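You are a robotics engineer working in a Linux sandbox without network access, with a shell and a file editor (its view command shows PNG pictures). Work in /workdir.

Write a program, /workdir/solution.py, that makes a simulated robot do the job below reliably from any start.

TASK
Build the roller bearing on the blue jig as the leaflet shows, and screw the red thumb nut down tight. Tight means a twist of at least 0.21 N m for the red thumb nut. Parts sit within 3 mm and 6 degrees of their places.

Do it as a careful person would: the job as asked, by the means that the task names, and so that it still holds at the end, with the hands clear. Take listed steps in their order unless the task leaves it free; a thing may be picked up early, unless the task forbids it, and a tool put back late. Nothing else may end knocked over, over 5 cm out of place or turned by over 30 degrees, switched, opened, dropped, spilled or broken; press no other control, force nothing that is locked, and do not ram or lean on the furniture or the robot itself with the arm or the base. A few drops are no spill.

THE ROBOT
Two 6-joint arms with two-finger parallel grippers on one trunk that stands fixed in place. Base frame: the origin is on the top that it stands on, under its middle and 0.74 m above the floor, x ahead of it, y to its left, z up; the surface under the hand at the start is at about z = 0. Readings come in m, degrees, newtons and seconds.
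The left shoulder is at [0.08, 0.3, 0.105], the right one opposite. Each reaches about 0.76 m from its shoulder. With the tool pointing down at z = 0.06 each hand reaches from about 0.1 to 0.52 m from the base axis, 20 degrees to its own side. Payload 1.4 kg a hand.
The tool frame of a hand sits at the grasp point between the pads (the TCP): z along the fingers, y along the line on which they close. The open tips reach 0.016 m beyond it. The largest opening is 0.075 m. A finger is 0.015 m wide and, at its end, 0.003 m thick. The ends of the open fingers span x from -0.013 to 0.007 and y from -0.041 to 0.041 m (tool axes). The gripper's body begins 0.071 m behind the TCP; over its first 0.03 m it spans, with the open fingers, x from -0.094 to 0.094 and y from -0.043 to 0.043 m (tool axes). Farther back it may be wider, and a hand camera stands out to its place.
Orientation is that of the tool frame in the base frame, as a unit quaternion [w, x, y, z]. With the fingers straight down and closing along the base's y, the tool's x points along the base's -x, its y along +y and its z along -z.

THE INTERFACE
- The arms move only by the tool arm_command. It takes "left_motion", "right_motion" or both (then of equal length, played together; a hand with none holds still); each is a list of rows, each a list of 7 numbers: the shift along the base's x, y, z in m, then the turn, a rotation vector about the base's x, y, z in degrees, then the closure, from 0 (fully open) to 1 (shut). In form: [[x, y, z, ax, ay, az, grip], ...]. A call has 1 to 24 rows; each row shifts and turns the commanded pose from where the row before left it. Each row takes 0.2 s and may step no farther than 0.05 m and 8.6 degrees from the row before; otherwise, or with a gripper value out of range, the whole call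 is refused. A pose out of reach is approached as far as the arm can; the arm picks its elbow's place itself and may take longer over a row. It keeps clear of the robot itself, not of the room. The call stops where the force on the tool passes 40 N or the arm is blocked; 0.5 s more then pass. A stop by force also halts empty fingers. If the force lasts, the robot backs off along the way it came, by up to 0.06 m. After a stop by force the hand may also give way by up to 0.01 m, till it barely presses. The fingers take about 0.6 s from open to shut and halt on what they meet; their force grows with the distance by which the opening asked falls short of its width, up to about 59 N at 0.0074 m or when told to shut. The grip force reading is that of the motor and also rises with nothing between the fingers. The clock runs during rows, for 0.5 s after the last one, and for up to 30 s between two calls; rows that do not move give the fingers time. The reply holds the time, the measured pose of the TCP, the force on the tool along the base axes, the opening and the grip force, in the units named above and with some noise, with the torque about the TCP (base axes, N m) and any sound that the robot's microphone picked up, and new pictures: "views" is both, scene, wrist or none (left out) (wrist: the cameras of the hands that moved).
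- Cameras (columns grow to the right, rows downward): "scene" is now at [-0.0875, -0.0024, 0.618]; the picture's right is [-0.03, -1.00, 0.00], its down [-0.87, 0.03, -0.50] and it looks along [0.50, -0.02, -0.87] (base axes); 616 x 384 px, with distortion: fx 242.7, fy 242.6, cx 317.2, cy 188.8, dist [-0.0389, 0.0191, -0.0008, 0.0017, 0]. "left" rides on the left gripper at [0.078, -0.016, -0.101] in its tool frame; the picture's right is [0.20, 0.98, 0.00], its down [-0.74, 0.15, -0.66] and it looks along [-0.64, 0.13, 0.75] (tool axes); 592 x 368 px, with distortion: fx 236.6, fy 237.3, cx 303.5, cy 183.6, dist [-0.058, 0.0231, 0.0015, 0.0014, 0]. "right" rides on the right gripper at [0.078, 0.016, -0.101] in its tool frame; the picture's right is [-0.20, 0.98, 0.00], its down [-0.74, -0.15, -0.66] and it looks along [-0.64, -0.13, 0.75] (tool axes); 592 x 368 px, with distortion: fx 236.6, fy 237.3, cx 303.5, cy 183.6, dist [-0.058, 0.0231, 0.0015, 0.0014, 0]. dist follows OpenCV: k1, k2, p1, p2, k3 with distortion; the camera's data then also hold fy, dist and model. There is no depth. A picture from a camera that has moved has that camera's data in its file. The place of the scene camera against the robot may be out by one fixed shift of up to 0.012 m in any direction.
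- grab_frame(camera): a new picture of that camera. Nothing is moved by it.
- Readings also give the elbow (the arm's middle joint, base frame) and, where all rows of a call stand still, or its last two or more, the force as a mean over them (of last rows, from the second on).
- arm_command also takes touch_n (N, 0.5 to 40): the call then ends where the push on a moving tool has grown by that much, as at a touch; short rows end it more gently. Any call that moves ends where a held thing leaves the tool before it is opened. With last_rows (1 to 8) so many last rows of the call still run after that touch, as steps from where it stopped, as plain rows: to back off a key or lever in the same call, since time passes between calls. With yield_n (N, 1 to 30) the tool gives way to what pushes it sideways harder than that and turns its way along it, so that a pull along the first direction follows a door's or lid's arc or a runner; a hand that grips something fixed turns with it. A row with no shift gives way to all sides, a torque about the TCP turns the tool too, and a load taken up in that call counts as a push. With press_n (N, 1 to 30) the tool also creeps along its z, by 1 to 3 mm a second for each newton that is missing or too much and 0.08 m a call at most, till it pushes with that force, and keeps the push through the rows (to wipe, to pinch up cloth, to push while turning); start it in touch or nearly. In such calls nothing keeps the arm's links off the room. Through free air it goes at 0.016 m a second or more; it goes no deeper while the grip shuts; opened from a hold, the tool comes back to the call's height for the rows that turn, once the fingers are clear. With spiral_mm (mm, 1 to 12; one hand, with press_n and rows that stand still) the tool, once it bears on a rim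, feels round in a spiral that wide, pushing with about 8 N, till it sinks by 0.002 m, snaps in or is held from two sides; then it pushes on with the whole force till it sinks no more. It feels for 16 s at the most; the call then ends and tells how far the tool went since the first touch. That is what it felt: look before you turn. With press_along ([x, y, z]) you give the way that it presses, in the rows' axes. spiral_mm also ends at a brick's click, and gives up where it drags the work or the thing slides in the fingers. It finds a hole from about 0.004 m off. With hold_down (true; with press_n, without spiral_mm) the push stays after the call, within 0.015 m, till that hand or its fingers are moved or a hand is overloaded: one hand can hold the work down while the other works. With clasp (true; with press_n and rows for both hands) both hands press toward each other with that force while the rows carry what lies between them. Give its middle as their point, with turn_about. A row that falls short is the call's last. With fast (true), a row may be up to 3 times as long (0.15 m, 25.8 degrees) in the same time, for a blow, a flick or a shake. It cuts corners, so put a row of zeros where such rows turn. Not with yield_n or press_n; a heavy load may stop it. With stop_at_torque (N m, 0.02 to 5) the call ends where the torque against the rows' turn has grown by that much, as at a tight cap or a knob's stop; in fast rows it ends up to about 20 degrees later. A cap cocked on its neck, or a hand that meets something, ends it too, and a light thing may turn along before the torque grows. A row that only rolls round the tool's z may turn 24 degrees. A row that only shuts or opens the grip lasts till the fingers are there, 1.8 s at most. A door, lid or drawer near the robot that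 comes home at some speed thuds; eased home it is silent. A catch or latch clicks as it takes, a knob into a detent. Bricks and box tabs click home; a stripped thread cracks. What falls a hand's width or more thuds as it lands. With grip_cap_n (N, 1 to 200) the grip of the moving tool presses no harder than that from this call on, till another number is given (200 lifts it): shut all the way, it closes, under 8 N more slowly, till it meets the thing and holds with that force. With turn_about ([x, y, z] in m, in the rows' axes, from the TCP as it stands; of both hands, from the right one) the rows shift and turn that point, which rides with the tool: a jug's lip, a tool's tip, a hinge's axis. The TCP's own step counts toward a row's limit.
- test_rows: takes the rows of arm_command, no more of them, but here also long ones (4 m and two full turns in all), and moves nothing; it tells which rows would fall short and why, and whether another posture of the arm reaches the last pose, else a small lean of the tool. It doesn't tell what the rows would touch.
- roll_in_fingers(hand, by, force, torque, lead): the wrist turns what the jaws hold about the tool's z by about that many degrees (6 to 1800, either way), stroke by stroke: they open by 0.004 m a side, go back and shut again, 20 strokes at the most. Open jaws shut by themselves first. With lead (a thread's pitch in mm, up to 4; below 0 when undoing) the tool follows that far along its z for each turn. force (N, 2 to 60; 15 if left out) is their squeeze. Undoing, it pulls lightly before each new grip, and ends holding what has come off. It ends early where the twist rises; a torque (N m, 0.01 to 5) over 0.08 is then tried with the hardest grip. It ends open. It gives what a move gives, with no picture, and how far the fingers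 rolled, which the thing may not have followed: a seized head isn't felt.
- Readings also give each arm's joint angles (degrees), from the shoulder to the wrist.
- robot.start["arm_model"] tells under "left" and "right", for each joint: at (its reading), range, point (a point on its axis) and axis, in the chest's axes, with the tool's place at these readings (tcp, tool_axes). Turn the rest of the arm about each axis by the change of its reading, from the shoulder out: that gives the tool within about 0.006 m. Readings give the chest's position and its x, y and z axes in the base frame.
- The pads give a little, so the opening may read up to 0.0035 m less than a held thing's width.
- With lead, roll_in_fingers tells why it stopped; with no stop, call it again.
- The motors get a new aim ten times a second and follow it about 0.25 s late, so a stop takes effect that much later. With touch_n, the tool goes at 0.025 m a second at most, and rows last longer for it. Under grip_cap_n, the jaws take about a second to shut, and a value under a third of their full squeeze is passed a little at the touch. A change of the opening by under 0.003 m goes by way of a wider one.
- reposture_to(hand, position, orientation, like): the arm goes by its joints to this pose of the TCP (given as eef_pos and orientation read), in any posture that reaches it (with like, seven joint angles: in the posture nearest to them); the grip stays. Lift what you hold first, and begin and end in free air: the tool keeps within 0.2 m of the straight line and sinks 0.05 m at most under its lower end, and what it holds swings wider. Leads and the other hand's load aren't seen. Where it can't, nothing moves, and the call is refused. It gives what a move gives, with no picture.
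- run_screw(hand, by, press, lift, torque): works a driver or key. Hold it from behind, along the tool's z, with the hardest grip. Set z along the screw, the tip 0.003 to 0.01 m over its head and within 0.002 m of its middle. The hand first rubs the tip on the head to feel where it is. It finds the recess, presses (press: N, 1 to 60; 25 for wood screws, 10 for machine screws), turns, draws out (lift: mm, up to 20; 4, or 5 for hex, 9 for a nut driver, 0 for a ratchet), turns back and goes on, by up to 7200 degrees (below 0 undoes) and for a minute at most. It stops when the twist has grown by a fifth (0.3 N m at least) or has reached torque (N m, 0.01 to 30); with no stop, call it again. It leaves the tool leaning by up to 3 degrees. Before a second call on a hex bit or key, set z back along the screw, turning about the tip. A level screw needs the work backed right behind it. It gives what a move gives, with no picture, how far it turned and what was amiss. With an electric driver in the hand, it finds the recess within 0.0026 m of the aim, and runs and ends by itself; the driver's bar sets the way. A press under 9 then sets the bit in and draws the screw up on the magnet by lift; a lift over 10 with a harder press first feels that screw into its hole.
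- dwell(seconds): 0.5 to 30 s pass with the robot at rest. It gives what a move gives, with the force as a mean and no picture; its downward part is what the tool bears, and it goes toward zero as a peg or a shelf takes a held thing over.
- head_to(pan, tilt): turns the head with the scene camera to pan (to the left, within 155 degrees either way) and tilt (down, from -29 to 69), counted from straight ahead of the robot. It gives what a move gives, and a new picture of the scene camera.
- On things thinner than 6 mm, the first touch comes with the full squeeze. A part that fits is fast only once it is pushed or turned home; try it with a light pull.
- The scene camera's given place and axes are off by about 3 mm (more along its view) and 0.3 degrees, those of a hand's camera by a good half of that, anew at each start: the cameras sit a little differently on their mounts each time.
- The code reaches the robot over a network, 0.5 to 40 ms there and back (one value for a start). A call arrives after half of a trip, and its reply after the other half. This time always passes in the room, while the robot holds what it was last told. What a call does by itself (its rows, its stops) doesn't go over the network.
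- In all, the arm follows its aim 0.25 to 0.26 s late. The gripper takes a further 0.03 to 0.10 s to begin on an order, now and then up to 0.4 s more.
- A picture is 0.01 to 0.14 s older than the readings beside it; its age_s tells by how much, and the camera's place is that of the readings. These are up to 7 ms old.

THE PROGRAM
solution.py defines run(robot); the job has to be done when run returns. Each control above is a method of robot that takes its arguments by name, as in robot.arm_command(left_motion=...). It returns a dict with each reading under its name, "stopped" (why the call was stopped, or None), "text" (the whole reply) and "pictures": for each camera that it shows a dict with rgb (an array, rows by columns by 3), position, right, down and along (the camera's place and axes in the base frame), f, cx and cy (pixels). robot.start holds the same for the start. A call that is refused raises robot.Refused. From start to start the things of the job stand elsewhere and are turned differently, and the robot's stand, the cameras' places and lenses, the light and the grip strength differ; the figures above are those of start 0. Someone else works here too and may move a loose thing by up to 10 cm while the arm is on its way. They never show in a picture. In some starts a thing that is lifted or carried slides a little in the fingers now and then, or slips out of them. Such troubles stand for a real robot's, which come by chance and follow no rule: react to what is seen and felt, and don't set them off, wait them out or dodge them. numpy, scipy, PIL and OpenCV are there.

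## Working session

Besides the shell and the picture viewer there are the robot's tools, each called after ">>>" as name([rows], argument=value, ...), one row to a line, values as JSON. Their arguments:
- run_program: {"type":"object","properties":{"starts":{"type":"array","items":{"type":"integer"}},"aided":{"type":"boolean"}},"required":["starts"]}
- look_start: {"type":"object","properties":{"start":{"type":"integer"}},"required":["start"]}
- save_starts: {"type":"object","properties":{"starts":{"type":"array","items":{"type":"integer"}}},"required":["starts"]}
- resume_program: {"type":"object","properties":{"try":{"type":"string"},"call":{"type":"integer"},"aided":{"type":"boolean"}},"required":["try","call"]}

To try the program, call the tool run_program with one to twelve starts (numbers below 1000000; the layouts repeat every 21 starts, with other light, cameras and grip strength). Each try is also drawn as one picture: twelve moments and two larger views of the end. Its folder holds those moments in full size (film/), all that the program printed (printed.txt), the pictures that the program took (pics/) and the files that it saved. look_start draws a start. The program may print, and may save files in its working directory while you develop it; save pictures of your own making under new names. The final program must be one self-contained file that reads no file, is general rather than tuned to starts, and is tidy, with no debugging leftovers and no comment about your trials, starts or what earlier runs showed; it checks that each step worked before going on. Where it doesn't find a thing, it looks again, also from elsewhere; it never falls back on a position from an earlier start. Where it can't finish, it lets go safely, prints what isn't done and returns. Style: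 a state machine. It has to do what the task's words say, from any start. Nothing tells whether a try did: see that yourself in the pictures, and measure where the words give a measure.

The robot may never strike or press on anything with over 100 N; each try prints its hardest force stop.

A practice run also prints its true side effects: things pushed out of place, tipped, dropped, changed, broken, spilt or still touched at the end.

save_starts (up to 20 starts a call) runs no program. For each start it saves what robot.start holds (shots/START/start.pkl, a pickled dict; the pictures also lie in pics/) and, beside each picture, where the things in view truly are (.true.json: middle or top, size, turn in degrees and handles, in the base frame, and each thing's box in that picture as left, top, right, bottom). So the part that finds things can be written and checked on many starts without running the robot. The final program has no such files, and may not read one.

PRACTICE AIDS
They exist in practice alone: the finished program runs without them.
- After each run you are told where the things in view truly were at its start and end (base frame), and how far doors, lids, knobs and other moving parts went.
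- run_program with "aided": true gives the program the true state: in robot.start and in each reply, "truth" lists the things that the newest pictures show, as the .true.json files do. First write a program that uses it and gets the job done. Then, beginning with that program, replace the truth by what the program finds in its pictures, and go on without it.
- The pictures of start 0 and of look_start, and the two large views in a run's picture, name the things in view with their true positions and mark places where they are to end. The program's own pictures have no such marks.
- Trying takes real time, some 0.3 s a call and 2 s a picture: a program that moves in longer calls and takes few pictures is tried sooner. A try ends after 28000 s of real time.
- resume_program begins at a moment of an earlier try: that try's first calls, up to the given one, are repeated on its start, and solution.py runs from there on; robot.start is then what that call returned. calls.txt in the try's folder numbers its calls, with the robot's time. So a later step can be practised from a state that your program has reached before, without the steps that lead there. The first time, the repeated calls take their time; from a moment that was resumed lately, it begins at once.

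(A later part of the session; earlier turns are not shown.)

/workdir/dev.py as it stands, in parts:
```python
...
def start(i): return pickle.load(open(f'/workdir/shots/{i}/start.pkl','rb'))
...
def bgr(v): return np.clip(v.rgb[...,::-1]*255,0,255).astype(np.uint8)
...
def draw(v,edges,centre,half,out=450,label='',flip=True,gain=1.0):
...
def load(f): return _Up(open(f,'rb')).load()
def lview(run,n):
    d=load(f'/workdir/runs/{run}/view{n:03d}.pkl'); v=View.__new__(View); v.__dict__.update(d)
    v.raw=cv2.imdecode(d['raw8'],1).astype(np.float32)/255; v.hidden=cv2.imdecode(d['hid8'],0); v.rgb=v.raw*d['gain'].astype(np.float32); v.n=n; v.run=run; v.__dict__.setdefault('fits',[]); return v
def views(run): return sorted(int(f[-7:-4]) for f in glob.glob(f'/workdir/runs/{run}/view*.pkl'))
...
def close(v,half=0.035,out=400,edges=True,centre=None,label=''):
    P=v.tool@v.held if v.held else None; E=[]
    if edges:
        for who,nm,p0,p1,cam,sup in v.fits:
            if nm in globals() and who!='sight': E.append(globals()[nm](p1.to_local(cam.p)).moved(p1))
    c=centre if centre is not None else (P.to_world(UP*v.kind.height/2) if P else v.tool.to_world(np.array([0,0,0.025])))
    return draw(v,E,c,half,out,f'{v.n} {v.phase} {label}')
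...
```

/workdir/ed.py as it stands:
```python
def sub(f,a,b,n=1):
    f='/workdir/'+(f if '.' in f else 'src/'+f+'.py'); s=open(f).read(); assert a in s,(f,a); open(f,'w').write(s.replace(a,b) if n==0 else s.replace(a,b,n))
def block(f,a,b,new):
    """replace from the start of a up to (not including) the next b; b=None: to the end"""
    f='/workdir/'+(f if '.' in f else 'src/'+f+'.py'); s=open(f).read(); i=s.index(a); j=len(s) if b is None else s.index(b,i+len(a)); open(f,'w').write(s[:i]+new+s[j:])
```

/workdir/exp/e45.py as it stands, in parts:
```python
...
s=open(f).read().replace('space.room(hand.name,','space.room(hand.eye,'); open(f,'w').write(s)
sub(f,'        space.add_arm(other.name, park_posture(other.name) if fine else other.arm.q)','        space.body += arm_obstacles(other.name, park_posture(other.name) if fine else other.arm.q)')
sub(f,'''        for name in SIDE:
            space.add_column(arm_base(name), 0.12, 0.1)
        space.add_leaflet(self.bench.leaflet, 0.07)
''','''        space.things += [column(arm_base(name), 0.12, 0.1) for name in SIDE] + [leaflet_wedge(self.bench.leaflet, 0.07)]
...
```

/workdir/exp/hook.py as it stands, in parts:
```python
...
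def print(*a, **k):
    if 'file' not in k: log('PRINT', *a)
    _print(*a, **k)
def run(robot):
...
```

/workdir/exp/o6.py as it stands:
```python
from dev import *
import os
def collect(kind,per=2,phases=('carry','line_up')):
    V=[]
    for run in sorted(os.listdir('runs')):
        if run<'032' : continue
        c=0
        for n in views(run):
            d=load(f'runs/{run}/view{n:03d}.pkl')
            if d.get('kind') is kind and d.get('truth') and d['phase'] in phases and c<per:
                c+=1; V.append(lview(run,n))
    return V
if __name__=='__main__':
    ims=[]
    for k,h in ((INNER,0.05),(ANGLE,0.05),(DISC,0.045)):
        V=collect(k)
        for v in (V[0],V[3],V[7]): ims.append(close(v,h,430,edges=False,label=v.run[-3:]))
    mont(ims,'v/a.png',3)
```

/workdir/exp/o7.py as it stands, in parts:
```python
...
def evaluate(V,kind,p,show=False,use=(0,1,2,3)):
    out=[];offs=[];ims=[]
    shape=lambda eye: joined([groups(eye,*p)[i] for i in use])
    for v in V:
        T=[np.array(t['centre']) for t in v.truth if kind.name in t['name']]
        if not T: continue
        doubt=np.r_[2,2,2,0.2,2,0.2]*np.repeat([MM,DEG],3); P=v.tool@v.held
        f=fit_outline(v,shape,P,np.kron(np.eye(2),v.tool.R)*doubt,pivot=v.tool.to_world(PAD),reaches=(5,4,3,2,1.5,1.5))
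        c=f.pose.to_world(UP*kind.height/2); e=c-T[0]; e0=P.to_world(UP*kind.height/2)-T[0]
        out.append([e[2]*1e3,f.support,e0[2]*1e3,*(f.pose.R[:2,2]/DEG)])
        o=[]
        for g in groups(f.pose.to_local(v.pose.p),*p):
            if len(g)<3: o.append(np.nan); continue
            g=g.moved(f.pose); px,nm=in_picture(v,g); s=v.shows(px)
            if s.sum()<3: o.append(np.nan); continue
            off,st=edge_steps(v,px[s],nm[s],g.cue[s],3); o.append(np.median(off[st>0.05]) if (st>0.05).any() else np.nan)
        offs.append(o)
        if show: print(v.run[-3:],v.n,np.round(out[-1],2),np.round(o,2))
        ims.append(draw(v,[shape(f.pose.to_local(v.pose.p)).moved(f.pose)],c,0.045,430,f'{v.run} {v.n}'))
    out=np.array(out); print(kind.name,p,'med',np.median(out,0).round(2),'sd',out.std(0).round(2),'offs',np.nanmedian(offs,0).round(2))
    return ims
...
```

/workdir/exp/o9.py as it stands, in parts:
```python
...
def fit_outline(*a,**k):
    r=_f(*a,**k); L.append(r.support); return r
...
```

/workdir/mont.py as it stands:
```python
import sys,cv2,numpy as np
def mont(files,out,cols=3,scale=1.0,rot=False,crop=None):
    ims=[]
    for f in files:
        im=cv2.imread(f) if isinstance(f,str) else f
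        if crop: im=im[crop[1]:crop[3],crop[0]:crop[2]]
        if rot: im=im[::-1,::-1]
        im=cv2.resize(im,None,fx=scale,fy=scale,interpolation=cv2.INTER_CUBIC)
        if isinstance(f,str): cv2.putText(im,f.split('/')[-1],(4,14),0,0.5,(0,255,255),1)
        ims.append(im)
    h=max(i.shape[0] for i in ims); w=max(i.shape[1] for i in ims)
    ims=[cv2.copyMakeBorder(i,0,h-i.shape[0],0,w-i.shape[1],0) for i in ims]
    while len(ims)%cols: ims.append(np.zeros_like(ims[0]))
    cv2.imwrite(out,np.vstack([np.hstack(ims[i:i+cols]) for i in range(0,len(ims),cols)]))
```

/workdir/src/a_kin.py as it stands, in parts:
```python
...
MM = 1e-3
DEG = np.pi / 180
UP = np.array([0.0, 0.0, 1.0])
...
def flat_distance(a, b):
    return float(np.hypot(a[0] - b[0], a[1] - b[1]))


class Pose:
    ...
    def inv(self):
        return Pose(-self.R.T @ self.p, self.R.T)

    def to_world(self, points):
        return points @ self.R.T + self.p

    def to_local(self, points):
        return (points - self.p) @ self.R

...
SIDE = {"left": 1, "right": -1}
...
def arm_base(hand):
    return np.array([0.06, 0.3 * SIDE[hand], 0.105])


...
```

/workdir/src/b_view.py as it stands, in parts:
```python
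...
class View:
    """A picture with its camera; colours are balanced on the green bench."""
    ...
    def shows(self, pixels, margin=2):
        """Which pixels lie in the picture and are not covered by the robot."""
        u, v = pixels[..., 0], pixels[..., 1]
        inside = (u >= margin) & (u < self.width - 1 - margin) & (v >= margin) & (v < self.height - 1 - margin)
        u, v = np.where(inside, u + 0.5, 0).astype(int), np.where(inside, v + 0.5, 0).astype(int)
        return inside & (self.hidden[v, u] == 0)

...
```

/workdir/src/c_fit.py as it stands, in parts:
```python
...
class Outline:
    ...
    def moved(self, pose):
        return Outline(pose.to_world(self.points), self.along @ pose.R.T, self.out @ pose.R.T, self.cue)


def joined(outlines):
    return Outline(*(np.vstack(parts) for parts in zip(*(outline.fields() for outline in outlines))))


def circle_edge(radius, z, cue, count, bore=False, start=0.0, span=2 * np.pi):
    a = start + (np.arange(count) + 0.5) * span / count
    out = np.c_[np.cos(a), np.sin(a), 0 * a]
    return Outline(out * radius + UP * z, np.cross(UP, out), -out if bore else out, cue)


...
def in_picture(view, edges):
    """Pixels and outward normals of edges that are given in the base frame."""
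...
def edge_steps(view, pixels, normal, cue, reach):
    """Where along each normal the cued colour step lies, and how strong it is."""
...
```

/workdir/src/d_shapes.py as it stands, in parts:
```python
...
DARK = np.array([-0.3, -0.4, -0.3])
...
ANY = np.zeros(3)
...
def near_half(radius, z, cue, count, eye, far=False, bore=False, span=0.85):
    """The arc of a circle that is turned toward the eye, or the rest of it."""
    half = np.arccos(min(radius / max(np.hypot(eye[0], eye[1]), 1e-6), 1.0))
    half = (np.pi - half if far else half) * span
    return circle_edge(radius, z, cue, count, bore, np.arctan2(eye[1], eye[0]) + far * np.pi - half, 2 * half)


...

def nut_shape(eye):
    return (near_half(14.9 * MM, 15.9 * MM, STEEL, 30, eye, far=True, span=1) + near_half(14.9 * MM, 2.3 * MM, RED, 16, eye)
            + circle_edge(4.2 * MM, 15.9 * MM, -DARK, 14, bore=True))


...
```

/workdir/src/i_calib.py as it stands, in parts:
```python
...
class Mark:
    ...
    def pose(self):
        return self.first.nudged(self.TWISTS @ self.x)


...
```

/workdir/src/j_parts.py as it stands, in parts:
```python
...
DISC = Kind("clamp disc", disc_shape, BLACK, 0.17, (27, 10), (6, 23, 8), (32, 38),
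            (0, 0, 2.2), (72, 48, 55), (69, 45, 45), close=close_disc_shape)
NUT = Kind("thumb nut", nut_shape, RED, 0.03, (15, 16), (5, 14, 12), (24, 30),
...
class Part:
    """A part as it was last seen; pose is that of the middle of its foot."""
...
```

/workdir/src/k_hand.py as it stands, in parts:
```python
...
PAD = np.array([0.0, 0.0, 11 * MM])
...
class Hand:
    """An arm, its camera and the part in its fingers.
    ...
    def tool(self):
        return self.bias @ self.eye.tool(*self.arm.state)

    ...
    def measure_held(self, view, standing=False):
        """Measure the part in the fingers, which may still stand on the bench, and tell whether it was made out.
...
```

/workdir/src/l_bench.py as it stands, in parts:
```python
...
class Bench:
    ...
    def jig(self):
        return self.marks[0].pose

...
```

```bash
cd /workdir && cat > exp/q3.py <<'E'
exec(open('exp/o6.py').read().split("if __name__")[0])
V=collect(DISC,3)
print(len(V),[(v.run[-3:],v.n) for v in V])
ims=[close(v,0.045,400,edges=False,label=v.run[-3:]) for v in V[::4][:12]]
mont(ims,'v/a.png',4)
E
python3 -c "exec(open('exp/q3.py').read())"
```

```text
41 [('126', 314), ('126', 315), ('110', 350), ('110', 351), ('111', 287), ('111', 288), ('115', 382), ('115', 383), ('116', 438), ('116', 439), ('118', 359), ('118', 360), ('119', 301), ('119', 302), ('106', 309), ('106', 310), ('109', 284), ('109', 285), ('112', 365), ('112', 366), ('112', 368), ('114', 336), ('114', 337), ('120', 264), ('120', 265), ('121', 299), ('121', 300), ('121', 304), ('122', 263), ('122', 264), ('123', 383), ('123', 384), ('124', 340), ('124', 341), ('124', 349), ('125', 284), ('125', 285), ('125', 286), ('129', 321), ('129', 322), ('129', 327)]
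```

View /workdir/v/a.png

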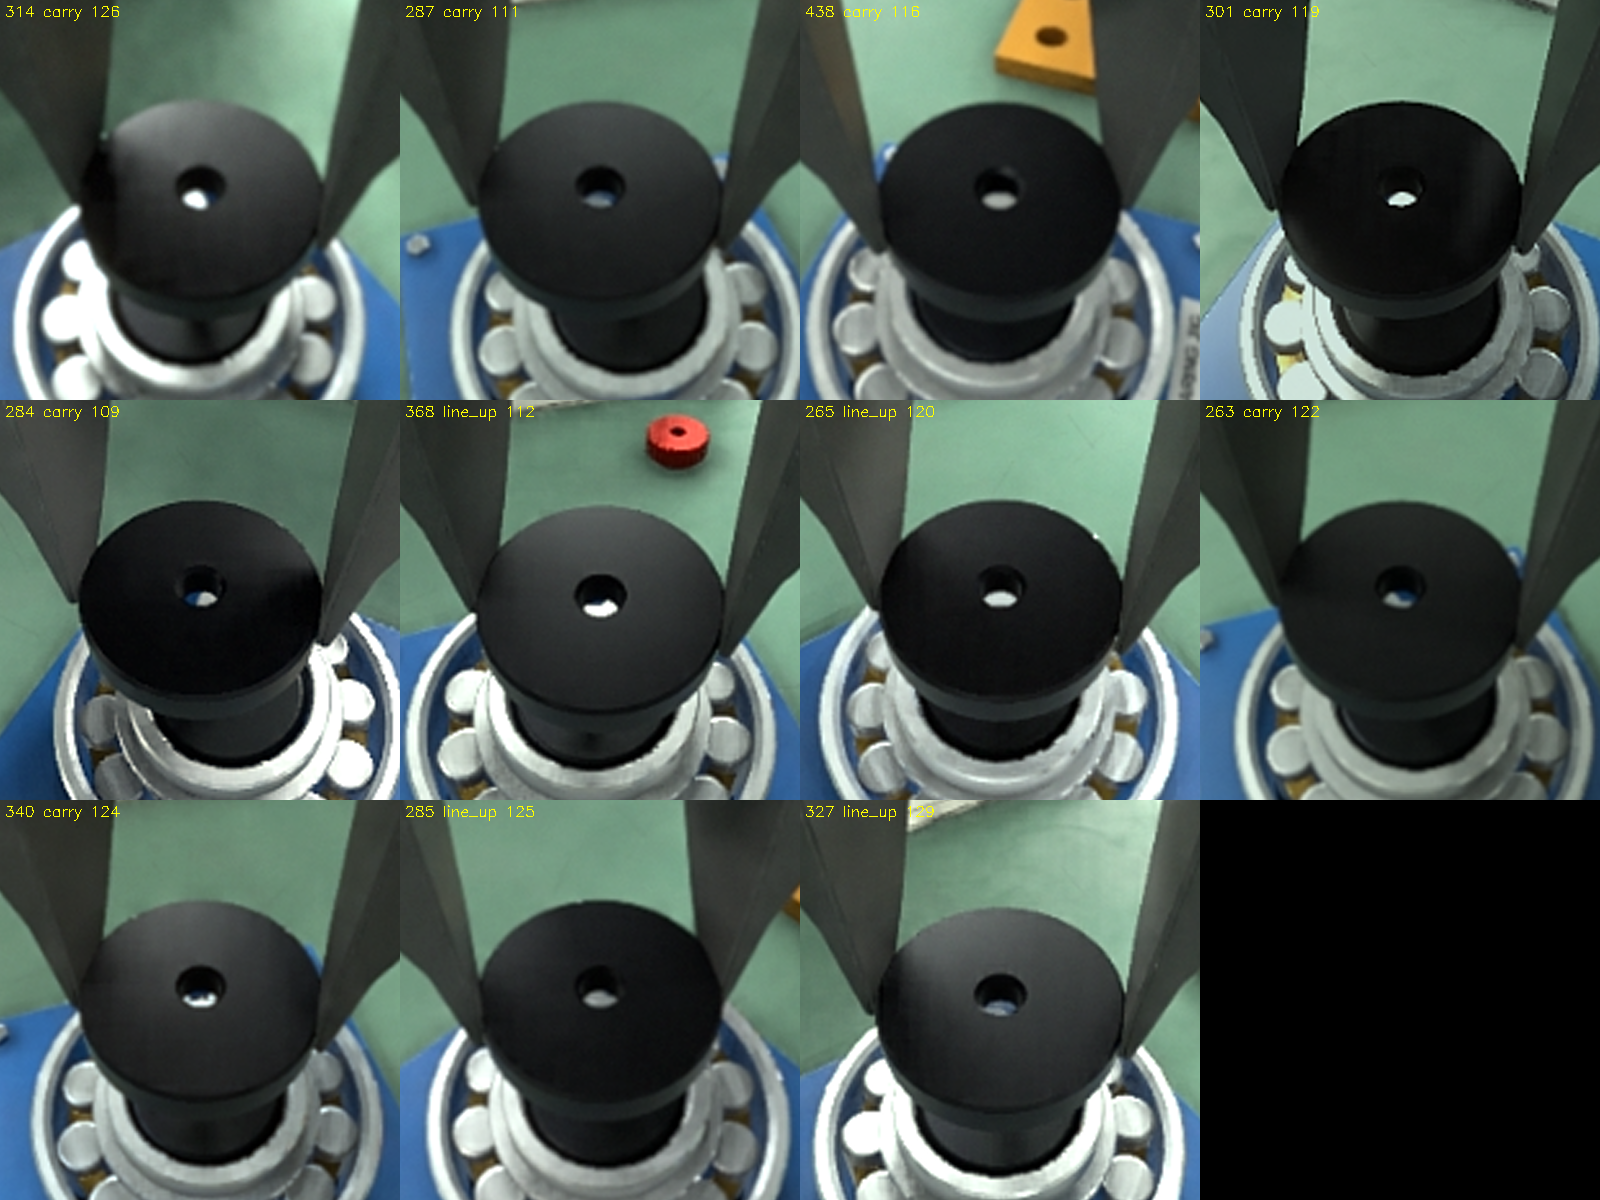

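```bash
cd /workdir && grep -n "def ring_silhouette" -A14 src/d_shapes.py; cat > exp/q4.py <<'E'
exec(open('exp/o6.py').read().split("if __name__")[0])
import warnings; warnings.simplefilter('ignore')
V=collect(DISC,3)
def groups(eye,R,ztop,zfoot,b,zt,zb):
    R,ztop,zfoot,b,zt,zb=np.array([R,ztop,zfoot,b,zt,zb])*MM
    foot=near_half(R,zfoot,DARK,30,eye,span=0.9)
    return [near_half(R,ztop,DARK,30,eye,far=True,span=0.8),foot[np.abs(np.arange(30)-14.5)>7],
            circle_edge(b,zt,DARK,6,True,np.arctan2(eye[1],eye[0])-0.6,1.2),circle_edge(b,zb,DARK,6,True,np.arctan2(eye[1],eye[0])+np.pi-0.6,1.2)]
def evaluate(p,show=False,shape=None):
    out=[];offs=[];ims=[]
    shape=shape or (lambda eye: joined(groups(eye,*p)))
    for v in V:
        T=[np.array(t['centre']) for t in v.truth if 'disc' in t['name']]
        if not T: continue
        doubt=np.r_[2,2,2,0.2,3,0.2]*np.repeat([MM,DEG],3); P=v.tool@v.held
        f=fit_outline(v,shape,P,np.kron(np.eye(2),v.tool.R)*doubt,pivot=v.tool.to_world(PAD),reaches=(5,4,3,2,1.5,1.5))
        c=f.pose.to_world(UP*0.005); J=[np.array(t['centre']) for t in v.truth if 'jig' in t['name']]
        e=c-T[0]
        if J: e[:2]-=v.jig.p[:2]-J[0][:2]
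        else: e[:2]=np.nan
        X=v.tool.R[:,0]*[1,1,0]; Y=v.tool.R[:,1]*[1,1,0]
        out.append([e@X*1e3,e@Y*1e3,e[2]*1e3,f.support,f.pose.R[:,2]@X/DEG])
        o=[]
        for g in groups(f.pose.to_local(v.pose.p),*p):
            g=g.moved(f.pose); px,nm=in_picture(v,g); s=v.shows(px)
            if s.sum()<3: o.append(np.nan); continue
            off,st=edge_steps(v,px[s],nm[s],g.cue[s],3); o.append(np.median(off[st>0.05]) if (st>0.05).any() else np.nan)
        offs.append(o)
        if show: print(v.run[-3:],v.n,np.round(out[-1],2),np.round(o,2))
        ims.append(draw(v,[shape(f.pose.to_local(v.pose.p)).moved(f.pose)],c,0.04,400,f'{v.run} {v.n}',gain=1.5))
    out=np.array(out); print(p,'med',np.nanmedian(out,0).round(2),'sd',np.nanstd(out,0).round(2),'offs',np.nanmedian(offs,0).round(2))
    return ims
if __name__=='__main__':
    evaluate((27,9,1,5,9,1),shape=close_disc_shape)
    ims=evaluate((27,9,1,5,9,1)); mont(ims[::5][:8],'v/a.png',4)
    evaluate((27,9.5,0.5,5,9.5,0.5));evaluate((27,9,1,4.5,9,1));evaluate((26.7,9.5,0.5,4.5,9,1))
    print([t for t in V[0].truth][:3])
E
python3 exp/q4.py 2>&1 || python3 -c "exec(open('exp/q4.py').read())"
```

```text
178:def ring_silhouette(sizes, eye):
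179-    """A ring in the fingers mirrors what is around it, so its silhouette tells more than its face.
180-
181-    sizes are in mm: the radius at the top and at the foot, the height, the bore, and half its chamfers at the top and foot.
182-    """
183-    top, foot, height, bore, upper, lower = np.array(sizes) * MM
184-    through = near_half(bore + lower, lower, ANY, 30, eye, far=True, bore=True, span=0.6)
185-    return (near_half(top, height, ANY, 40, eye, far=True, span=0.9) + near_half(bore + upper, height - upper, ANY, 30, eye, bore=True)
186-            + near_half(foot, 0.0, ANY, 30, eye, span=0.9) + unhidden(through, eye, [(bore, top, height / 3, height)]))
187-
188-
189-def roller_shape(eye):
190-    return circle_edge(7.27 * MM, 24.4 * MM, STEEL, 24)
191-
192-
(27, 9, 1, 5, 9, 1) med nan sd nan offs nan
(27, 9, 1, 5, 9, 1) med nan sd nan offs nan
Traceback (most recent call last):
  File "/workdir/exp/q4.py", line 35, in <module>
    ims=evaluate((27,9,1,5,9,1)); mont(ims[::5][:8],'v/a.png',4)
                                  ~~~~^^^^^^^^^^^^^^^^^^^^^^^^^^
  File "/workdir/mont.py", line 11, in mont
    h=max(i.shape[0] for i in ims); w=max(i.shape[1] for i in ims)
ValueError: max() iterable argument is empty
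(27, 9, 1, 5, 9, 1) med nan sd nan offs nan
(27, 9, 1, 5, 9, 1) med nan sd nan offs nanTraceback (most recent call last):
  File "<string>", line 1, in <module>
    exec(open('exp/q4.py').read())
    ~~~~^^^^^^^^^^^^^^^^^^^^^^^^^^
  File "<string>", line 35, in <module>
  File "/workdir/mont.py", line 11, in mont
    h=max(i.shape[0] for i in ims); w=max(i.shape[1] for i in ims)
ValueError: max() iterable argument is empty
```

View /workdir/v/a.png

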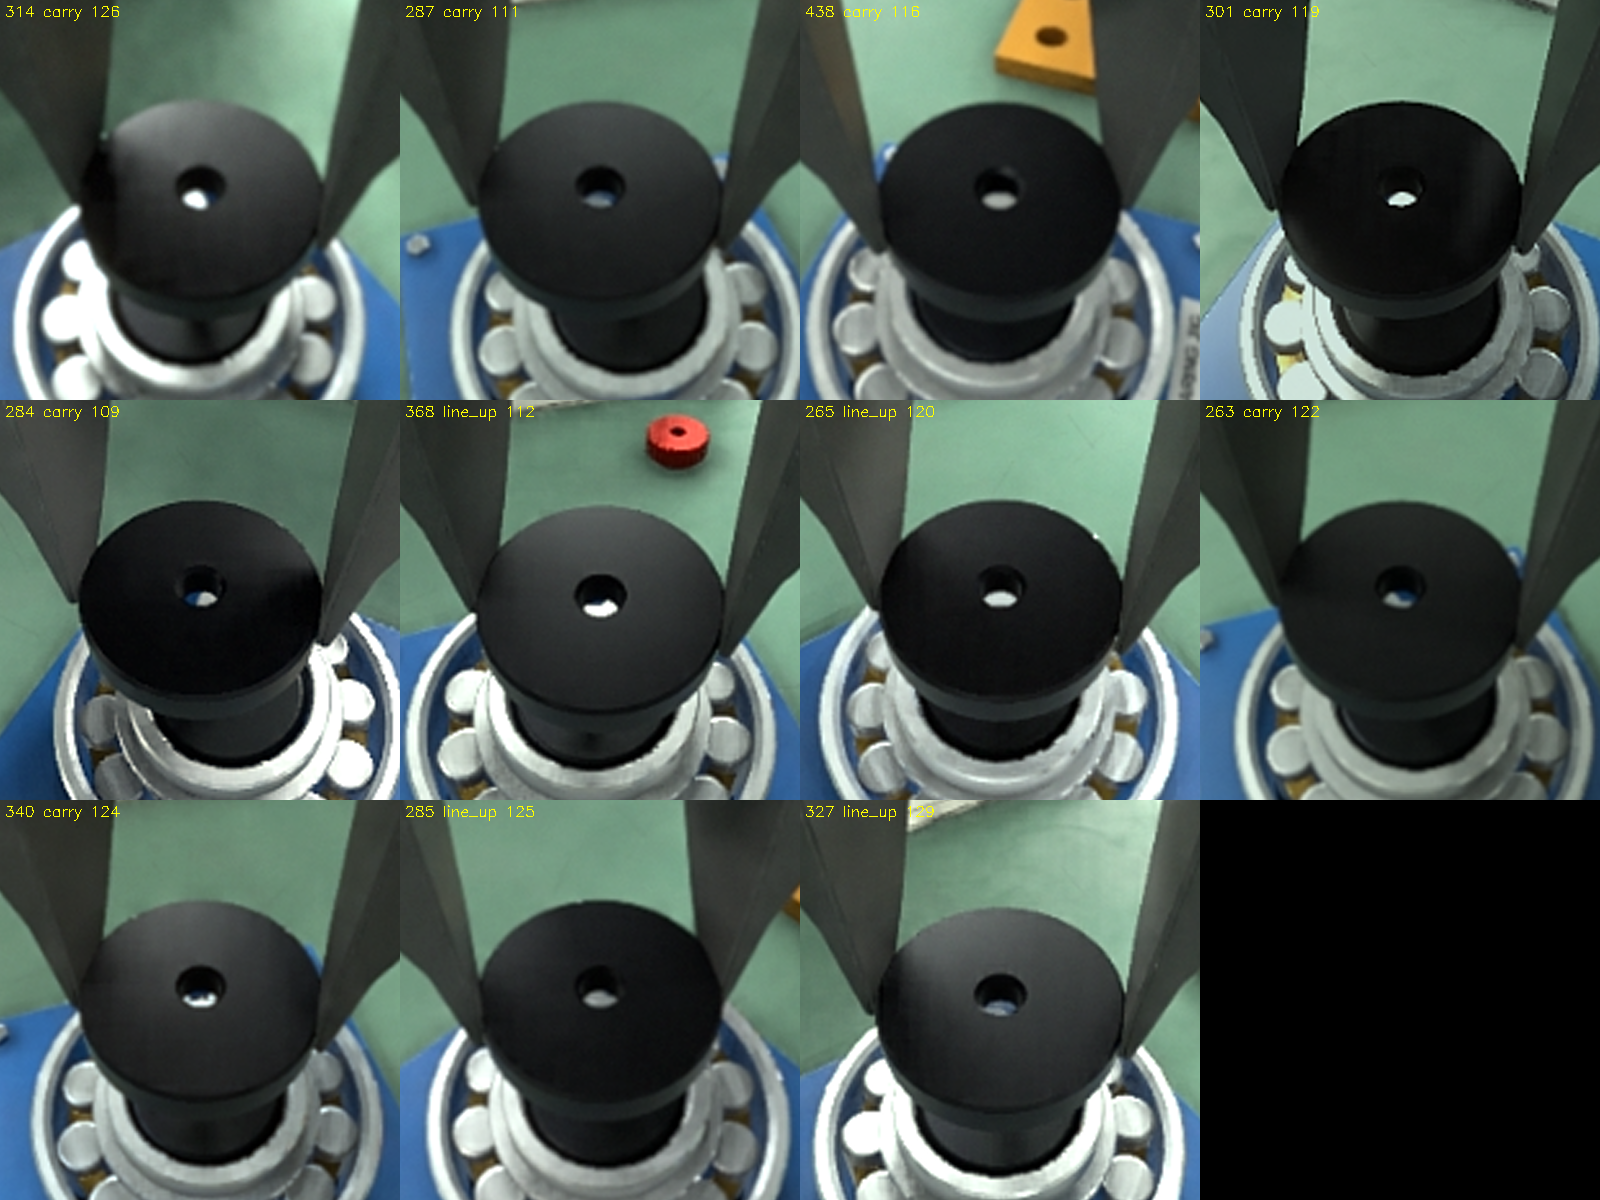

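```bash
cd /workdir && cat > exp/q4.py <<'E'
exec(open('exp/o6.py').read().split("if __name__")[0])
import warnings; warnings.simplefilter('ignore')
V=collect(DISC,2)
def first(run):
    for n in views(run):
        d=load(f'runs/{run}/view{n:03d}.pkl')
        if d['phase']=='grasp' and any('disc' in f[1] for f in d.get('fits',[])):
            f=[f for f in d['fits'] if 'disc' in f[1]][0]; return d['tool'].inv()@f[3], f[3].p[2]
H={v.run:first(v.run) for v in V}
print('standing z',np.round([h[1]*1e3 for h in H.values()],1))
def groups(eye,R,ztop,zfoot,b,zt,zb):
    R,ztop,zfoot,b,zt,zb=np.array([R,ztop,zfoot,b,zt,zb])*MM
    foot=near_half(R,zfoot,DARK,30,eye,span=0.9)
    return [near_half(R,ztop,DARK,30,eye,far=True,span=0.8),foot[np.abs(np.arange(30)-14.5)>7],
            circle_edge(b,zt,DARK,6,True,np.arctan2(eye[1],eye[0])-0.6,1.2),circle_edge(b,zb,DARK,6,True,np.arctan2(eye[1],eye[0])+np.pi-0.6,1.2)]
def evaluate(p,show=False,shape=None):
    out=[];offs=[];ims=[]
    shape=shape or (lambda eye: joined(groups(eye,*p)))
    for v in V:
        doubt=np.r_[2,2,2,0.2,3,0.2]*np.repeat([MM,DEG],3); P=v.tool@H[v.run][0]
        f=fit_outline(v,shape,P,np.kron(np.eye(2),v.tool.R)*doubt,pivot=v.tool.to_world(PAD),reaches=(5,4,3,2,1.5,1.5))
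        c=f.pose.to_world(UP*0.005); h=v.tool.inv()@f.pose
        out.append([*(h.p-H[v.run][0].p)*1e3,h.p[1]*1e3,f.support,(h.R[0,2]-H[v.run][0].R[0,2])/DEG])
        o=[]
        for g in groups(f.pose.to_local(v.pose.p),*p):
            g=g.moved(f.pose); px,nm=in_picture(v,g); s=v.shows(px)
            if s.sum()<3: o.append(np.nan); continue
            off,st=edge_steps(v,px[s],nm[s],g.cue[s],3); o.append(np.median(off[st>0.05]) if (st>0.05).any() else np.nan)
        offs.append(o)
        if show: print(v.run[-3:],v.n,np.round(out[-1],2),np.round(o,2))
        ims.append(draw(v,[shape(f.pose.to_local(v.pose.p)).moved(f.pose)],c,0.04,400,f'{v.run} {v.n}',gain=1.5))
    out=np.array(out); print(p,'med',np.nanmedian(out,0).round(2),'sd',np.nanstd(out,0).round(2),'offs',np.nanmedian(offs,0).round(2))
    return ims
if __name__=='__main__':
    evaluate((27,9,1,5,9,1),shape=close_disc_shape)
    ims=evaluate((27,9,1,5,9,1)); mont(ims[::5][:8],'v/a.png',4)
    evaluate((27,9.5,0.5,5,9.5,0.5));evaluate((27,9,1,4.5,9,1));evaluate((26.7,9.5,0.5,4.5,9,1))
E
python3 -c "exec(open('exp/q4.py').read())"
```

```text
standing z [ 0.   0.8 -1.7  0.1 -0.4 -0.6  0.5 -0.1  0.7  0.4  0.3 -0.2  0.8 -1.2  0.4  0.3  0.3  0.3]
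(27, 9, 1, 5, 9, 1) med [-0.39  0.    0.45  0.05  0.88  0.91] sd [0.95 0.13 1.07 0.22 0.06 4.72] offs [ 0.02 -0.43  1.18 -0.01]
(27, 9, 1, 5, 9, 1) med [-0.44  0.06  0.22  0.11  0.86 -0.92] sd [0.98 0.12 1.1  0.24 0.09 4.93] offs [ 0.01 -0.01  0.14  0.27]
(27, 9.5, 0.5, 5, 9.5, 0.5) med [-0.98  0.15  1.24  0.22  0.85 -0.6 ] sd [0.98 0.19 1.07 0.29 0.08 5.01] offs [-0.04  0.05 -0.02 -0.35]
(27, 9, 1, 4.5, 9, 1) med [-0.8   0.1   0.79  0.15  0.85  0.43] sd [1.   0.14 1.12 0.25 0.08 5.07] offs [-0.03  0.03 -0.07 -0.38]
(26.7, 9.5, 0.5, 4.5, 9, 1) med [-0.26  0.01  0.2   0.09  0.83 -0.27] sd [1.01 0.11 1.13 0.2  0.08 5.11] offs [-0.03  0.04 -0.04 -0.58]
```

View /workdir/v/a.png

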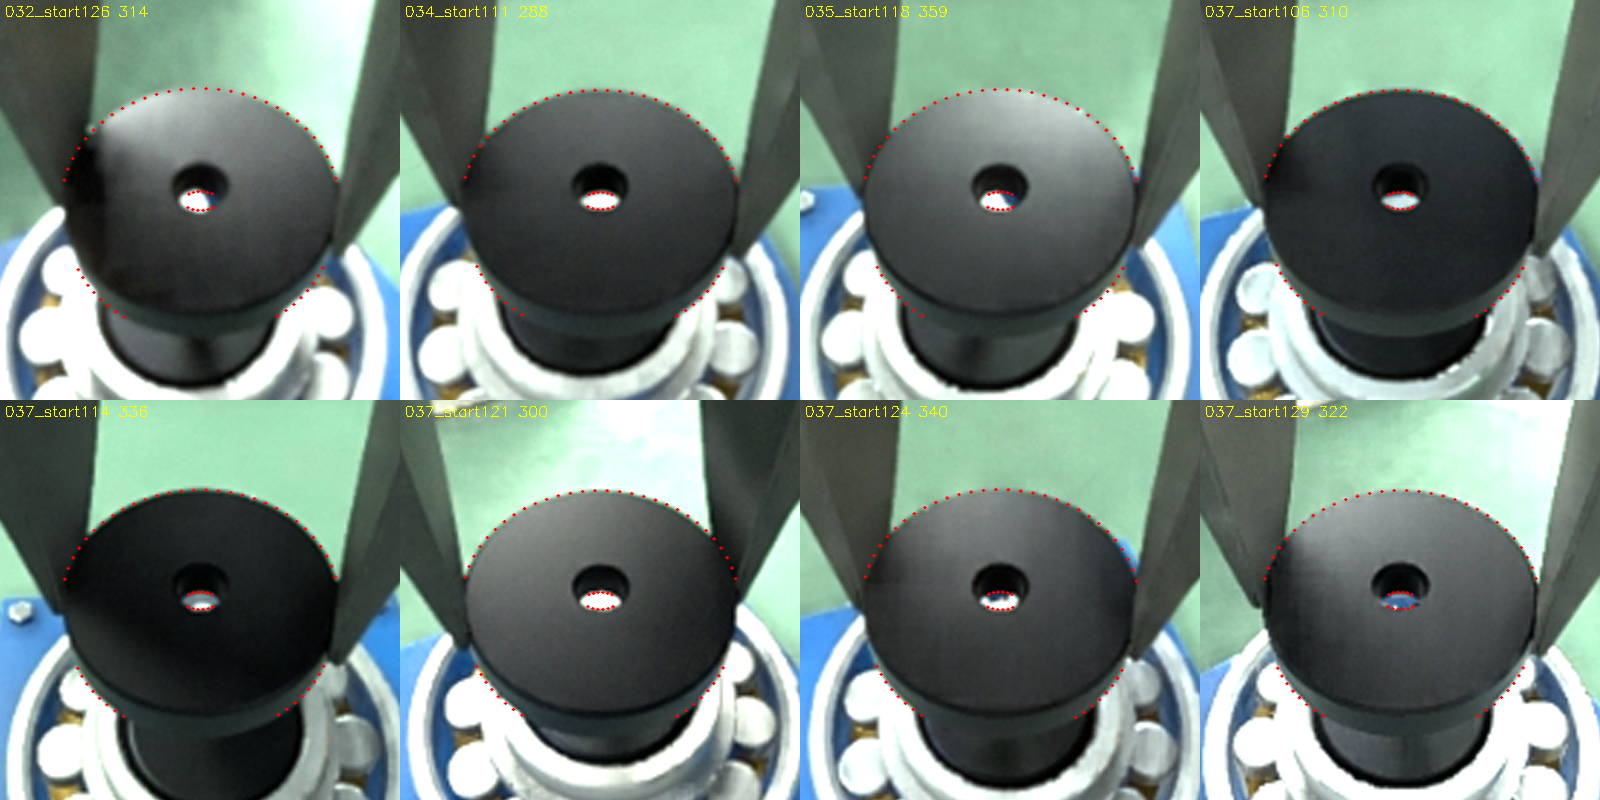

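```bash
cd /workdir && cat > exp/q5.py <<'E'
exec(open('exp/q4.py').read().split("if __name__=='__main__':\n    evaluate")[0])
evaluate((27,9,1,5,9,1),True,shape=close_disc_shape)
evaluate((27,9,1,5,9,1),True)
E
python3 -c "exec(open('exp/q5.py').read())" | awk '{print substr($0,1,75)}' | pr -2 -t -w 160
```

```text
standing z [ 0.	  0.8 -1.7  0.1 -0.4 -0.6  0.5 -0.1  0.7  0.4  0.3 -0.2	 0.	126 314 [-0.73	0.03  0.34  0.59  0.63	0.54] [ 0.04 -0.11 -0.06  0.83]
126 314 [-0.23	0.03 -0.22  0.59  0.86	0.76] [ 0.01 -0.44  0.22  0.31]		126 315 [-0.74	0.1   0.32  0.66  0.72	0.73] [ 0.   -0.05 -0.01 -0.04]
126 315 [-0.34	0.01 -0.08  0.57  0.81	1.11] [ 0.01 -0.49  0.33 -0.03]		110 350 [-2.64	0.15  2.53  0.24  0.8  -1.38] [-0.06  0.05  0.03  0.34]
110 350 [-2.49 -0.    2.79  0.09  0.88	0.54] [-0.06 -0.47  1.16 -0.06]		110 351 [-2.5	0.12  2.43  0.21  0.82 -1.43] [ 0.02 -0.07  0.14  0.59]
110 351 [-2.57	0.1   2.89  0.19  0.94	0.71] [-0.07 -0.42  1.18  0.38]		111 287 [-0.79	0.09 -1.62 -0.03  0.86 -1.16] [-0.01  0.    0.02  0.15]
111 287 [-0.82	0.   -1.19 -0.11  0.88	0.6 ] [-0.04 -0.44  0.99 -0.14]		111 288 [-1.03	0.12 -1.36  0.	  0.92 -1.09] [ 0.02 -0.01  0.07  0.14]
111 288 [-0.99	0.14 -0.89  0.03  0.86	1.11] [ 0.03 -0.45  1.33 -0.18]		115 382 [-0.33	0.06 -0.03  0.12  0.92 -1.45] [0.01 0.01 0.32 0.18]
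115 382 [-0.58	0.06  0.9   0.12  0.88	1.43] [ 0.07 -0.49  1.77 -0.2 ]		115 383 [-0.43	0.06  0.16  0.12  0.9  -0.97] [ 0.    0.    0.06 -0.03]
115 383 [-0.38	0.01  0.61  0.07  0.9	1.15] [ 0.06 -0.51  1.23 -0.41]		116 438 [-0.44 -0.09  0.36 -0.33  0.9  -0.78] [-0.02  0.08  0.09 -0.02]
116 438 [-0.55 -0.06  1.09 -0.29  0.96	1.7 ] [ 0.06 -0.33  1.38 -0.28]		116 439 [-0.81 -0.17  1.21 -0.4	  0.8	1.17] [ 0.08 -0.09  2.88  0.63]
116 439 [-0.58 -0.13  1.14 -0.37  0.92	1.75] [ 0.07 -0.37  3.06  0.37]		118 359 [-0.17 -0.05 -0.33  0.11  0.58 -1.03] [ 0.09 -0.1   0.	  0.3 ]
118 359 [ 0.21 -0.21 -0.56 -0.05  0.84	0.03] [ 0.07 -0.38  0.68  0.07]		118 360 [-0.38	0.03 -0.13  0.18  0.64 -0.39] [-0.   -0.03  0.01 -0.02]
118 360 [ 0.13 -0.2  -0.45 -0.04  0.84	0.12] [ 0.1  -0.33  0.63 -0.41]		119 301 [-0.43	0.11  0.33  0.03  0.86 -0.93] [0.03 0.06 0.25 0.38]
119 301 [-0.15	0.04  0.32 -0.04  1.	0.4 ] [-0.03 -0.47  1.05  0.11]		119 302 [-0.38	0.12  0.27  0.03  0.92 -1.06] [ 0.01 -0.02  0.19  0.23]
119 302 [-0.21	0.09  0.37  0.01  0.98	0.4 ] [-0.03 -0.44  0.94 -0.02]		106 309 [-0.27	0.09  0.01  0.39  0.86 -1.14] [ 0.   -0.03  0.36  0.62]
106 309 [-0.32	0.07  0.52  0.37  1.	1.06] [-0.02 -0.52  1.4	  0.32]		106 310 [-0.37	0.07  0.16  0.37  0.92 -0.91] [ 0.07 -0.03  0.1	  0.56]
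106 310 [-0.25	0.05  0.41  0.35  1.	0.85] [-0.03 -0.39  1.06  0.28]		109 284 [-0.97 -0.25  1.56  0.03  0.78 -0.98] [-0.01  0.22  0.22  0.33]
109 284 [-0.99 -0.33  2.1  -0.04  0.96	1.25] [ 0.03 -0.64  1.5	 -0.05]		109 285 [-1.17 -0.22  1.99  0.07  0.79 -0.07] [ 0.02 -0.03  2.19  0.25]
109 285 [-1.17 -0.25  2.37  0.04  0.94	1.58] [ 0.04 -0.35  2.46 -0.01]		112 365 [-0.22	0.05 -0.09  0.19  0.72 -1.02] [ 0.01 -0.07  1.1	  0.2 ]
112 365 [-0.06 -0.02 -0.02  0.12  0.81	0.36] [-0.03 -0.47  1.86 -0.02]		112 366 [ 0.4	0.09  0.11  0.23  0.9  -0.6 ] [-0.   -0.03  0.02  0.34]
112 366 [ 0.33 -0.01  0.56  0.12  0.92	1.19] [-0.01 -0.24  0.97  0.08]		114 336 [-4.11	0.04  0.97  0.36  0.92 20.48] [-0.01 -0.05 -0.06 -0.03]
114 336 [-3.77 -0.06  0.91  0.26  0.85 21.68] [ 0.02 -0.55  0.75 -0.36]		114 337 [-4.13	0.05  1.04  0.36  0.94 20.73] [-0.02  0.04 -0.11 -0.01]
114 337 [-3.81 -0.05  0.85  0.27  0.85 21.2 ] [ 0.02 -0.4   0.32 -0.25]		120 264 [-0.43	0.33 -2.    0.36  0.9  -0.6 ] [0.08 0.04 0.21 0.32]
120 264 [-0.51	0.3  -1.44  0.32  1.	1.5 ] [ 0.05 -0.23  1.3	  0.02]		120 265 [-0.38	0.32 -2.08  0.35  0.92 -0.76] [0.09 0.04 0.23 0.35]
120 265 [-0.51	0.34 -1.42  0.36  1.	1.59] [ 0.02 -0.31  1.42  0.02]		121 299 [-0.11 -0.04 -0.26  0.11  0.88 -1.04] [0.04 0.02 0.17 0.29]
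121 299 [-0.13	0.07  0.24  0.22  0.83	0.95] [ 0.09 -0.44  1.31 -0.06]		121 300 [-0.07 -0.09 -0.4   0.06  0.92 -1.67] [ 0.01 -0.05  0.22  0.34]
121 300 [-0.4  -0.1   0.55  0.05  0.9	0.91] [ 0.03 -0.3   1.51 -0.  ]		122 263 [-0.47	0.01 -1.22 -0.	  0.88 -1.33] [-0.01  0.01  0.11  0.2 ]
122 263 [-0.47 -0.08 -0.73 -0.09  0.96	0.65] [ 0.04 -0.57  1.21  0.39]		122 264 [-0.48	0.06 -1.23  0.05  0.86 -1.5 ] [-0.02  0.13  0.15  0.11]
122 264 [-0.39	0.03 -0.81  0.02  0.94	0.54] [-0.01 -0.34  1.3	 -0.23]		123 383 [-0.58	0.05  0.36 -0.06  0.88 -0.46] [0.02 0.04 0.24 0.29]
123 383 [-0.4	0.03  0.49 -0.08  0.85	0.84] [ 0.03 -0.44  1.02  0.  ]		123 384 [-0.58	0.06  0.39 -0.05  0.85 -0.35] [0.01 0.	 0.14 0.37]
123 384 [-0.27	0.02  0.34 -0.09  0.85	0.63] [ 0.   -0.38  0.78  0.16]		124 340 [-0.34	0.05  1.6   0.21  0.88 -1.14] [-0.01 -0.04  0.09  0.24]
124 340 [-0.29 -0.02  2.01  0.14  0.81	0.91] [ 0.05 -0.46  1.21  2.88]		124 341 [-0.54	0.07  1.86  0.23  0.84 -0.67] [-0.01 -0.01  0.19  1.42]
124 341 [-0.3	0.02  1.92  0.19  0.81	0.55] [-0.   -0.4   0.97  1.5 ]		125 284 [-0.5  -0.15  0.4  -0.33  0.84 -0.7 ] [-0.03  0.1   2.46 -0.08]
125 284 [-0.42 -0.11  0.81 -0.28  0.9	1.08] [-0.02 -0.42   nan -0.48]		125 285 [-0.19 -0.16  0.03 -0.34  0.86 -1.19] [-0.02  0.13  0.06 -0.02]
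125 285 [-0.39 -0.13  0.84 -0.3	  0.88	1.13] [ 0.03 -0.4   1.25 -0.35]		129 321 [-0.38	0.02  0.08 -0.06  0.8  -0.75] [ 0.06 -0.11  0.03  0.77]
129 321 [-0.23 -0.07  0.3  -0.14  0.8	0.86] [ 0.02 -0.59  1.06  0.42]		129 322 [-0.44	0.07  0.27 -0.01  0.88 -0.3 ] [ 0.04 -0.07  0.19  0.21]
129 322 [-0.33	0.02  0.36 -0.06  0.88	0.69] [-0.01 -0.38  0.87  0.03]		(27, 9, 1, 5, 9, 1) med [-0.44	0.06  0.22  0.11  0.86 -0.92] sd [0.98 0.12
(27, 9, 1, 5, 9, 1) med [-0.39	0.    0.45  0.05  0.88	0.91] sd [0.95 0.13
```

```bash
cd /workdir && cat > exp/e53.py <<'E'
from ed import *
sub('d_shapes','''def nut_shape(eye):''','''def held_disc_shape(eye):
    """The middle of its foot is lost against the black post, but light shows through its hole."""
    foot, near = near_half(26.8 * MM, 0.6 * MM, ANY, 30, eye, span=0.9), np.arctan2(eye[1], eye[0]) - 0.6
    return joined([near_half(26.8 * MM, 9.4 * MM, ANY, 30, eye, far=True, span=0.8), foot[:8], foot[-8:],
                   circle_edge(4.7 * MM, 9 * MM, DARK, 6, True, near, 1.2), circle_edge(4.7 * MM, 1 * MM, DARK, 6, True, near + np.pi, 1.2)])


def nut_shape(eye):''')
sub('j_parts','close=close_disc_shape)','close=close_disc_shape, held=held_disc_shape)')
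E
python3 -c "exec(open('exp/e53.py').read())"; cat > exp/q5.py <<'E'
exec(open('exp/q4.py').read().split("if __name__=='__main__':\n    evaluate")[0])
V=[v for v in V if '114' not in v.run]
evaluate((26.8,9.4,0.6,4.7,9,1),False,shape=held_disc_shape)
class Hd: pass
for run in H:
    n=[n for n in views(run) if (lambda d:d['phase']=='grasp' and any('disc' in f[1] for f in d.get('fits',[])))(load(f'runs/{run}/view{n:03d}.pkl'))][-1]
    v=lview(run,n); f=[f for f in v.fits if 'disc' in f[1]][0]
    h=Hd(); h.tool=v.tool; h.part=Part(DISC,None); h.held=v.tool.inv()@f[2]; h.part_pose=f[2]
    ok=Hand.measure_held(h,v,True); a=h.held; s=[f'{run[-3:]} {ok} z {(v.tool@a).p[2]*1e3:.1f}']
    for m in [m for m in views(run) if m>n][:2]:
        w=lview(run,m)
        if w.kind is not DISC: continue
        h.tool=w.tool; h.part_pose=w.tool@h.held; ok=Hand.measure_held(h,w); s.append(f'{ok} {np.round((h.held.p-a.p)*1e3,1)} {(h.held.R[0,2]-a.R[0,2])/DEG:.1f}')
    print(*s)
E
python3 -c "exec(open('exp/q5.py').read())"
```

```text
standing z [ 0.   0.8 -1.7  0.1 -0.4 -0.6  0.5 -0.1  0.7  0.4  0.3 -0.2  0.8 -1.2  0.4  0.3  0.3  0.3]
(26.8, 9.4, 0.6, 4.7, 9, 1) med [-0.28  0.02  0.19  0.1   0.94 -0.71] sd [0.57 0.13 1.08 0.23 0.04 0.7 ] offs [-0.03  0.    0.01 -0.27]
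126 True z -0.3 True [-0.3  0.1 -0.1] 1.0 True [-0.4  0.   0. ] 1.4
110 True z -1.0 True [-0.1 -0.   0.1] -0.2 True [-0.   0.1  0.1] 0.0
111 True z -0.6 True [ 0.1 -0.1 -0.3] -0.1 True [ 0.  -0.  -0.2] -0.1
115 True z -0.3 True [ 0.1 -0.  -0.4] -1.0 True [ 0.1 -0.1 -0.3] -0.6
116 True z -0.8 True [-0.1  0.   0.1] -0.2 True [-0.1  0.   0.2] 0.1
118 True z -0.9 True [ 0.2 -0.  -0.5] -0.1 True [ 0.2 -0.1 -0.5] -0.1
119 True z -0.0 True [ 0.1 -0.  -0.2] -0.7 True [ 0.1  0.  -0.2] -0.7
106 True z -0.6 True [ 0.2 -0.  -0.4] -0.6 True [ 0.2 -0.1 -0.3] -0.4
109 True z 0.3 True [ 0.  0. -0.] -0.7 True [ 0.2  0.1 -0.3] -1.0
112 True z 0.0 True [ 0.3 -0.1 -0.7] -1.1 True [ 0.8 -0.1 -0.2] -0.2
114 True z -0.2 True [ 0.1 -0.  -0.1] -0.0 True [-0.  -0.   0.1] 0.2
120 True z 0.4 True [-0.1  0.  -0.1] -0.2 True [ 0.   0.1 -0.1] -0.3
121 True z 0.4 True [ 0.2  0.1 -0.5] -0.5 True [ 0.3  0.1 -0.7] -1.1
122 True z -0.9 True [ 0.1 -0.1 -0.1] -0.1 True [ 0.1  0.  -0.2] -0.3
123 True z -0.2 True [ 0.   0.  -0.2] -0.1 True [ 0.1  0.  -0.1] 0.0
124 True z -0.6 True [ 0.1  0.  -0.3] 0.1 True [ 0.1  0.1 -0.3] 0.2
125 True z -0.1 True [ 0.1 -0.1 -0.1] -0.5 True [ 0.2 -0.  -0.2] -0.6
129 True z -0.2 True [ 0.3 -0.1 -0.5] -0.4 True [ 0.2 -0.1 -0.4] -0.4
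```

```bash
cd /workdir && cat > exp/q6.py <<'E'
from dev import *
for i in range(21):
    jig,tray,lf,T=pickle.load(open(f'shots/{i}/lay.pkl','rb'))
    far=sorted([(min(flat_distance(np.array(t['centre']),arm_base(h)) for h in SIDE),t['name'],t['centre'][:2]) for t in T])[::-1][:3]
    print(i,'jig',np.round(jig.p[:2],2),'leaf',np.round(lf.p[:2],2),round(lf.yaw/DEG),[(round(d,3),n.split()[1],c) for d,n,c in far if d>0.55])
v=View(start(8)['pictures']['scene']); cv2.imwrite('v/a.png',cv2.resize(bgr(v),None,fx=2,fy=2))
E
python3 -c "exec(open('exp/q6.py').read())"
```

```text
0 jig [0.28 0.07] leaf [0.49 0.09] 2 []
1 jig [0.32 0.12] leaf [0.54 0.28] -3 []
2 jig [ 0.33 -0.18] leaf [ 0.54 -0.15] -3 []
3 jig [0.32 0.08] leaf [0.54 0.01] 3 []
4 jig [0.39 0.15] leaf [ 0.54 -0.02] -43 [(0.571, 'outer', [0.618, 0.423])]
5 jig [0.33 0.13] leaf [0.55 0.27] -3 []
6 jig [0.32 0.12] leaf [0.54 0.07] -3 []
7 jig [0.32 0.12] leaf [0.54 0.16] 0 []
8 jig [ 0.47 -0.07] leaf [ 0.51 -0.28] -88 [(0.771, 'outer', [0.802, -0.09]), (0.711, 'angle', [0.748, 0.12]), (0.615, 'inner', [0.626, 0.06])]
9 jig [0.32 0.23] leaf [0.54 0.27] 0 []
10 jig [0.32 0.22] leaf [0.5  0.22] 4 []
11 jig [0.33 0.07] leaf [0.5  0.32] 0 []
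12 jig [0.28 0.12] leaf [0.49 0.28] 0 []
13 jig [0.32 0.23] leaf [0.54 0.27] 3 []
14 jig [0.39 0.14] leaf [ 0.52 -0.02] -46 [(0.621, 'outer', [0.674, 0.395]), (0.558, 'inner', [0.609, 0.2])]
15 jig [0.32 0.13] leaf [0.53 0.3 ] -1 []
16 jig [0.33 0.02] leaf [0.54 0.13] 3 []
17 jig [0.32 0.12] leaf [0.53 0.29] 2 []
18 jig [0.33 0.12] leaf [0.53 0.3 ] 3 []
19 jig [0.32 0.12] leaf [0.52 0.29] 2 []
20 jig [0.32 0.02] leaf [ 0.54 -0.03] 4 []
```

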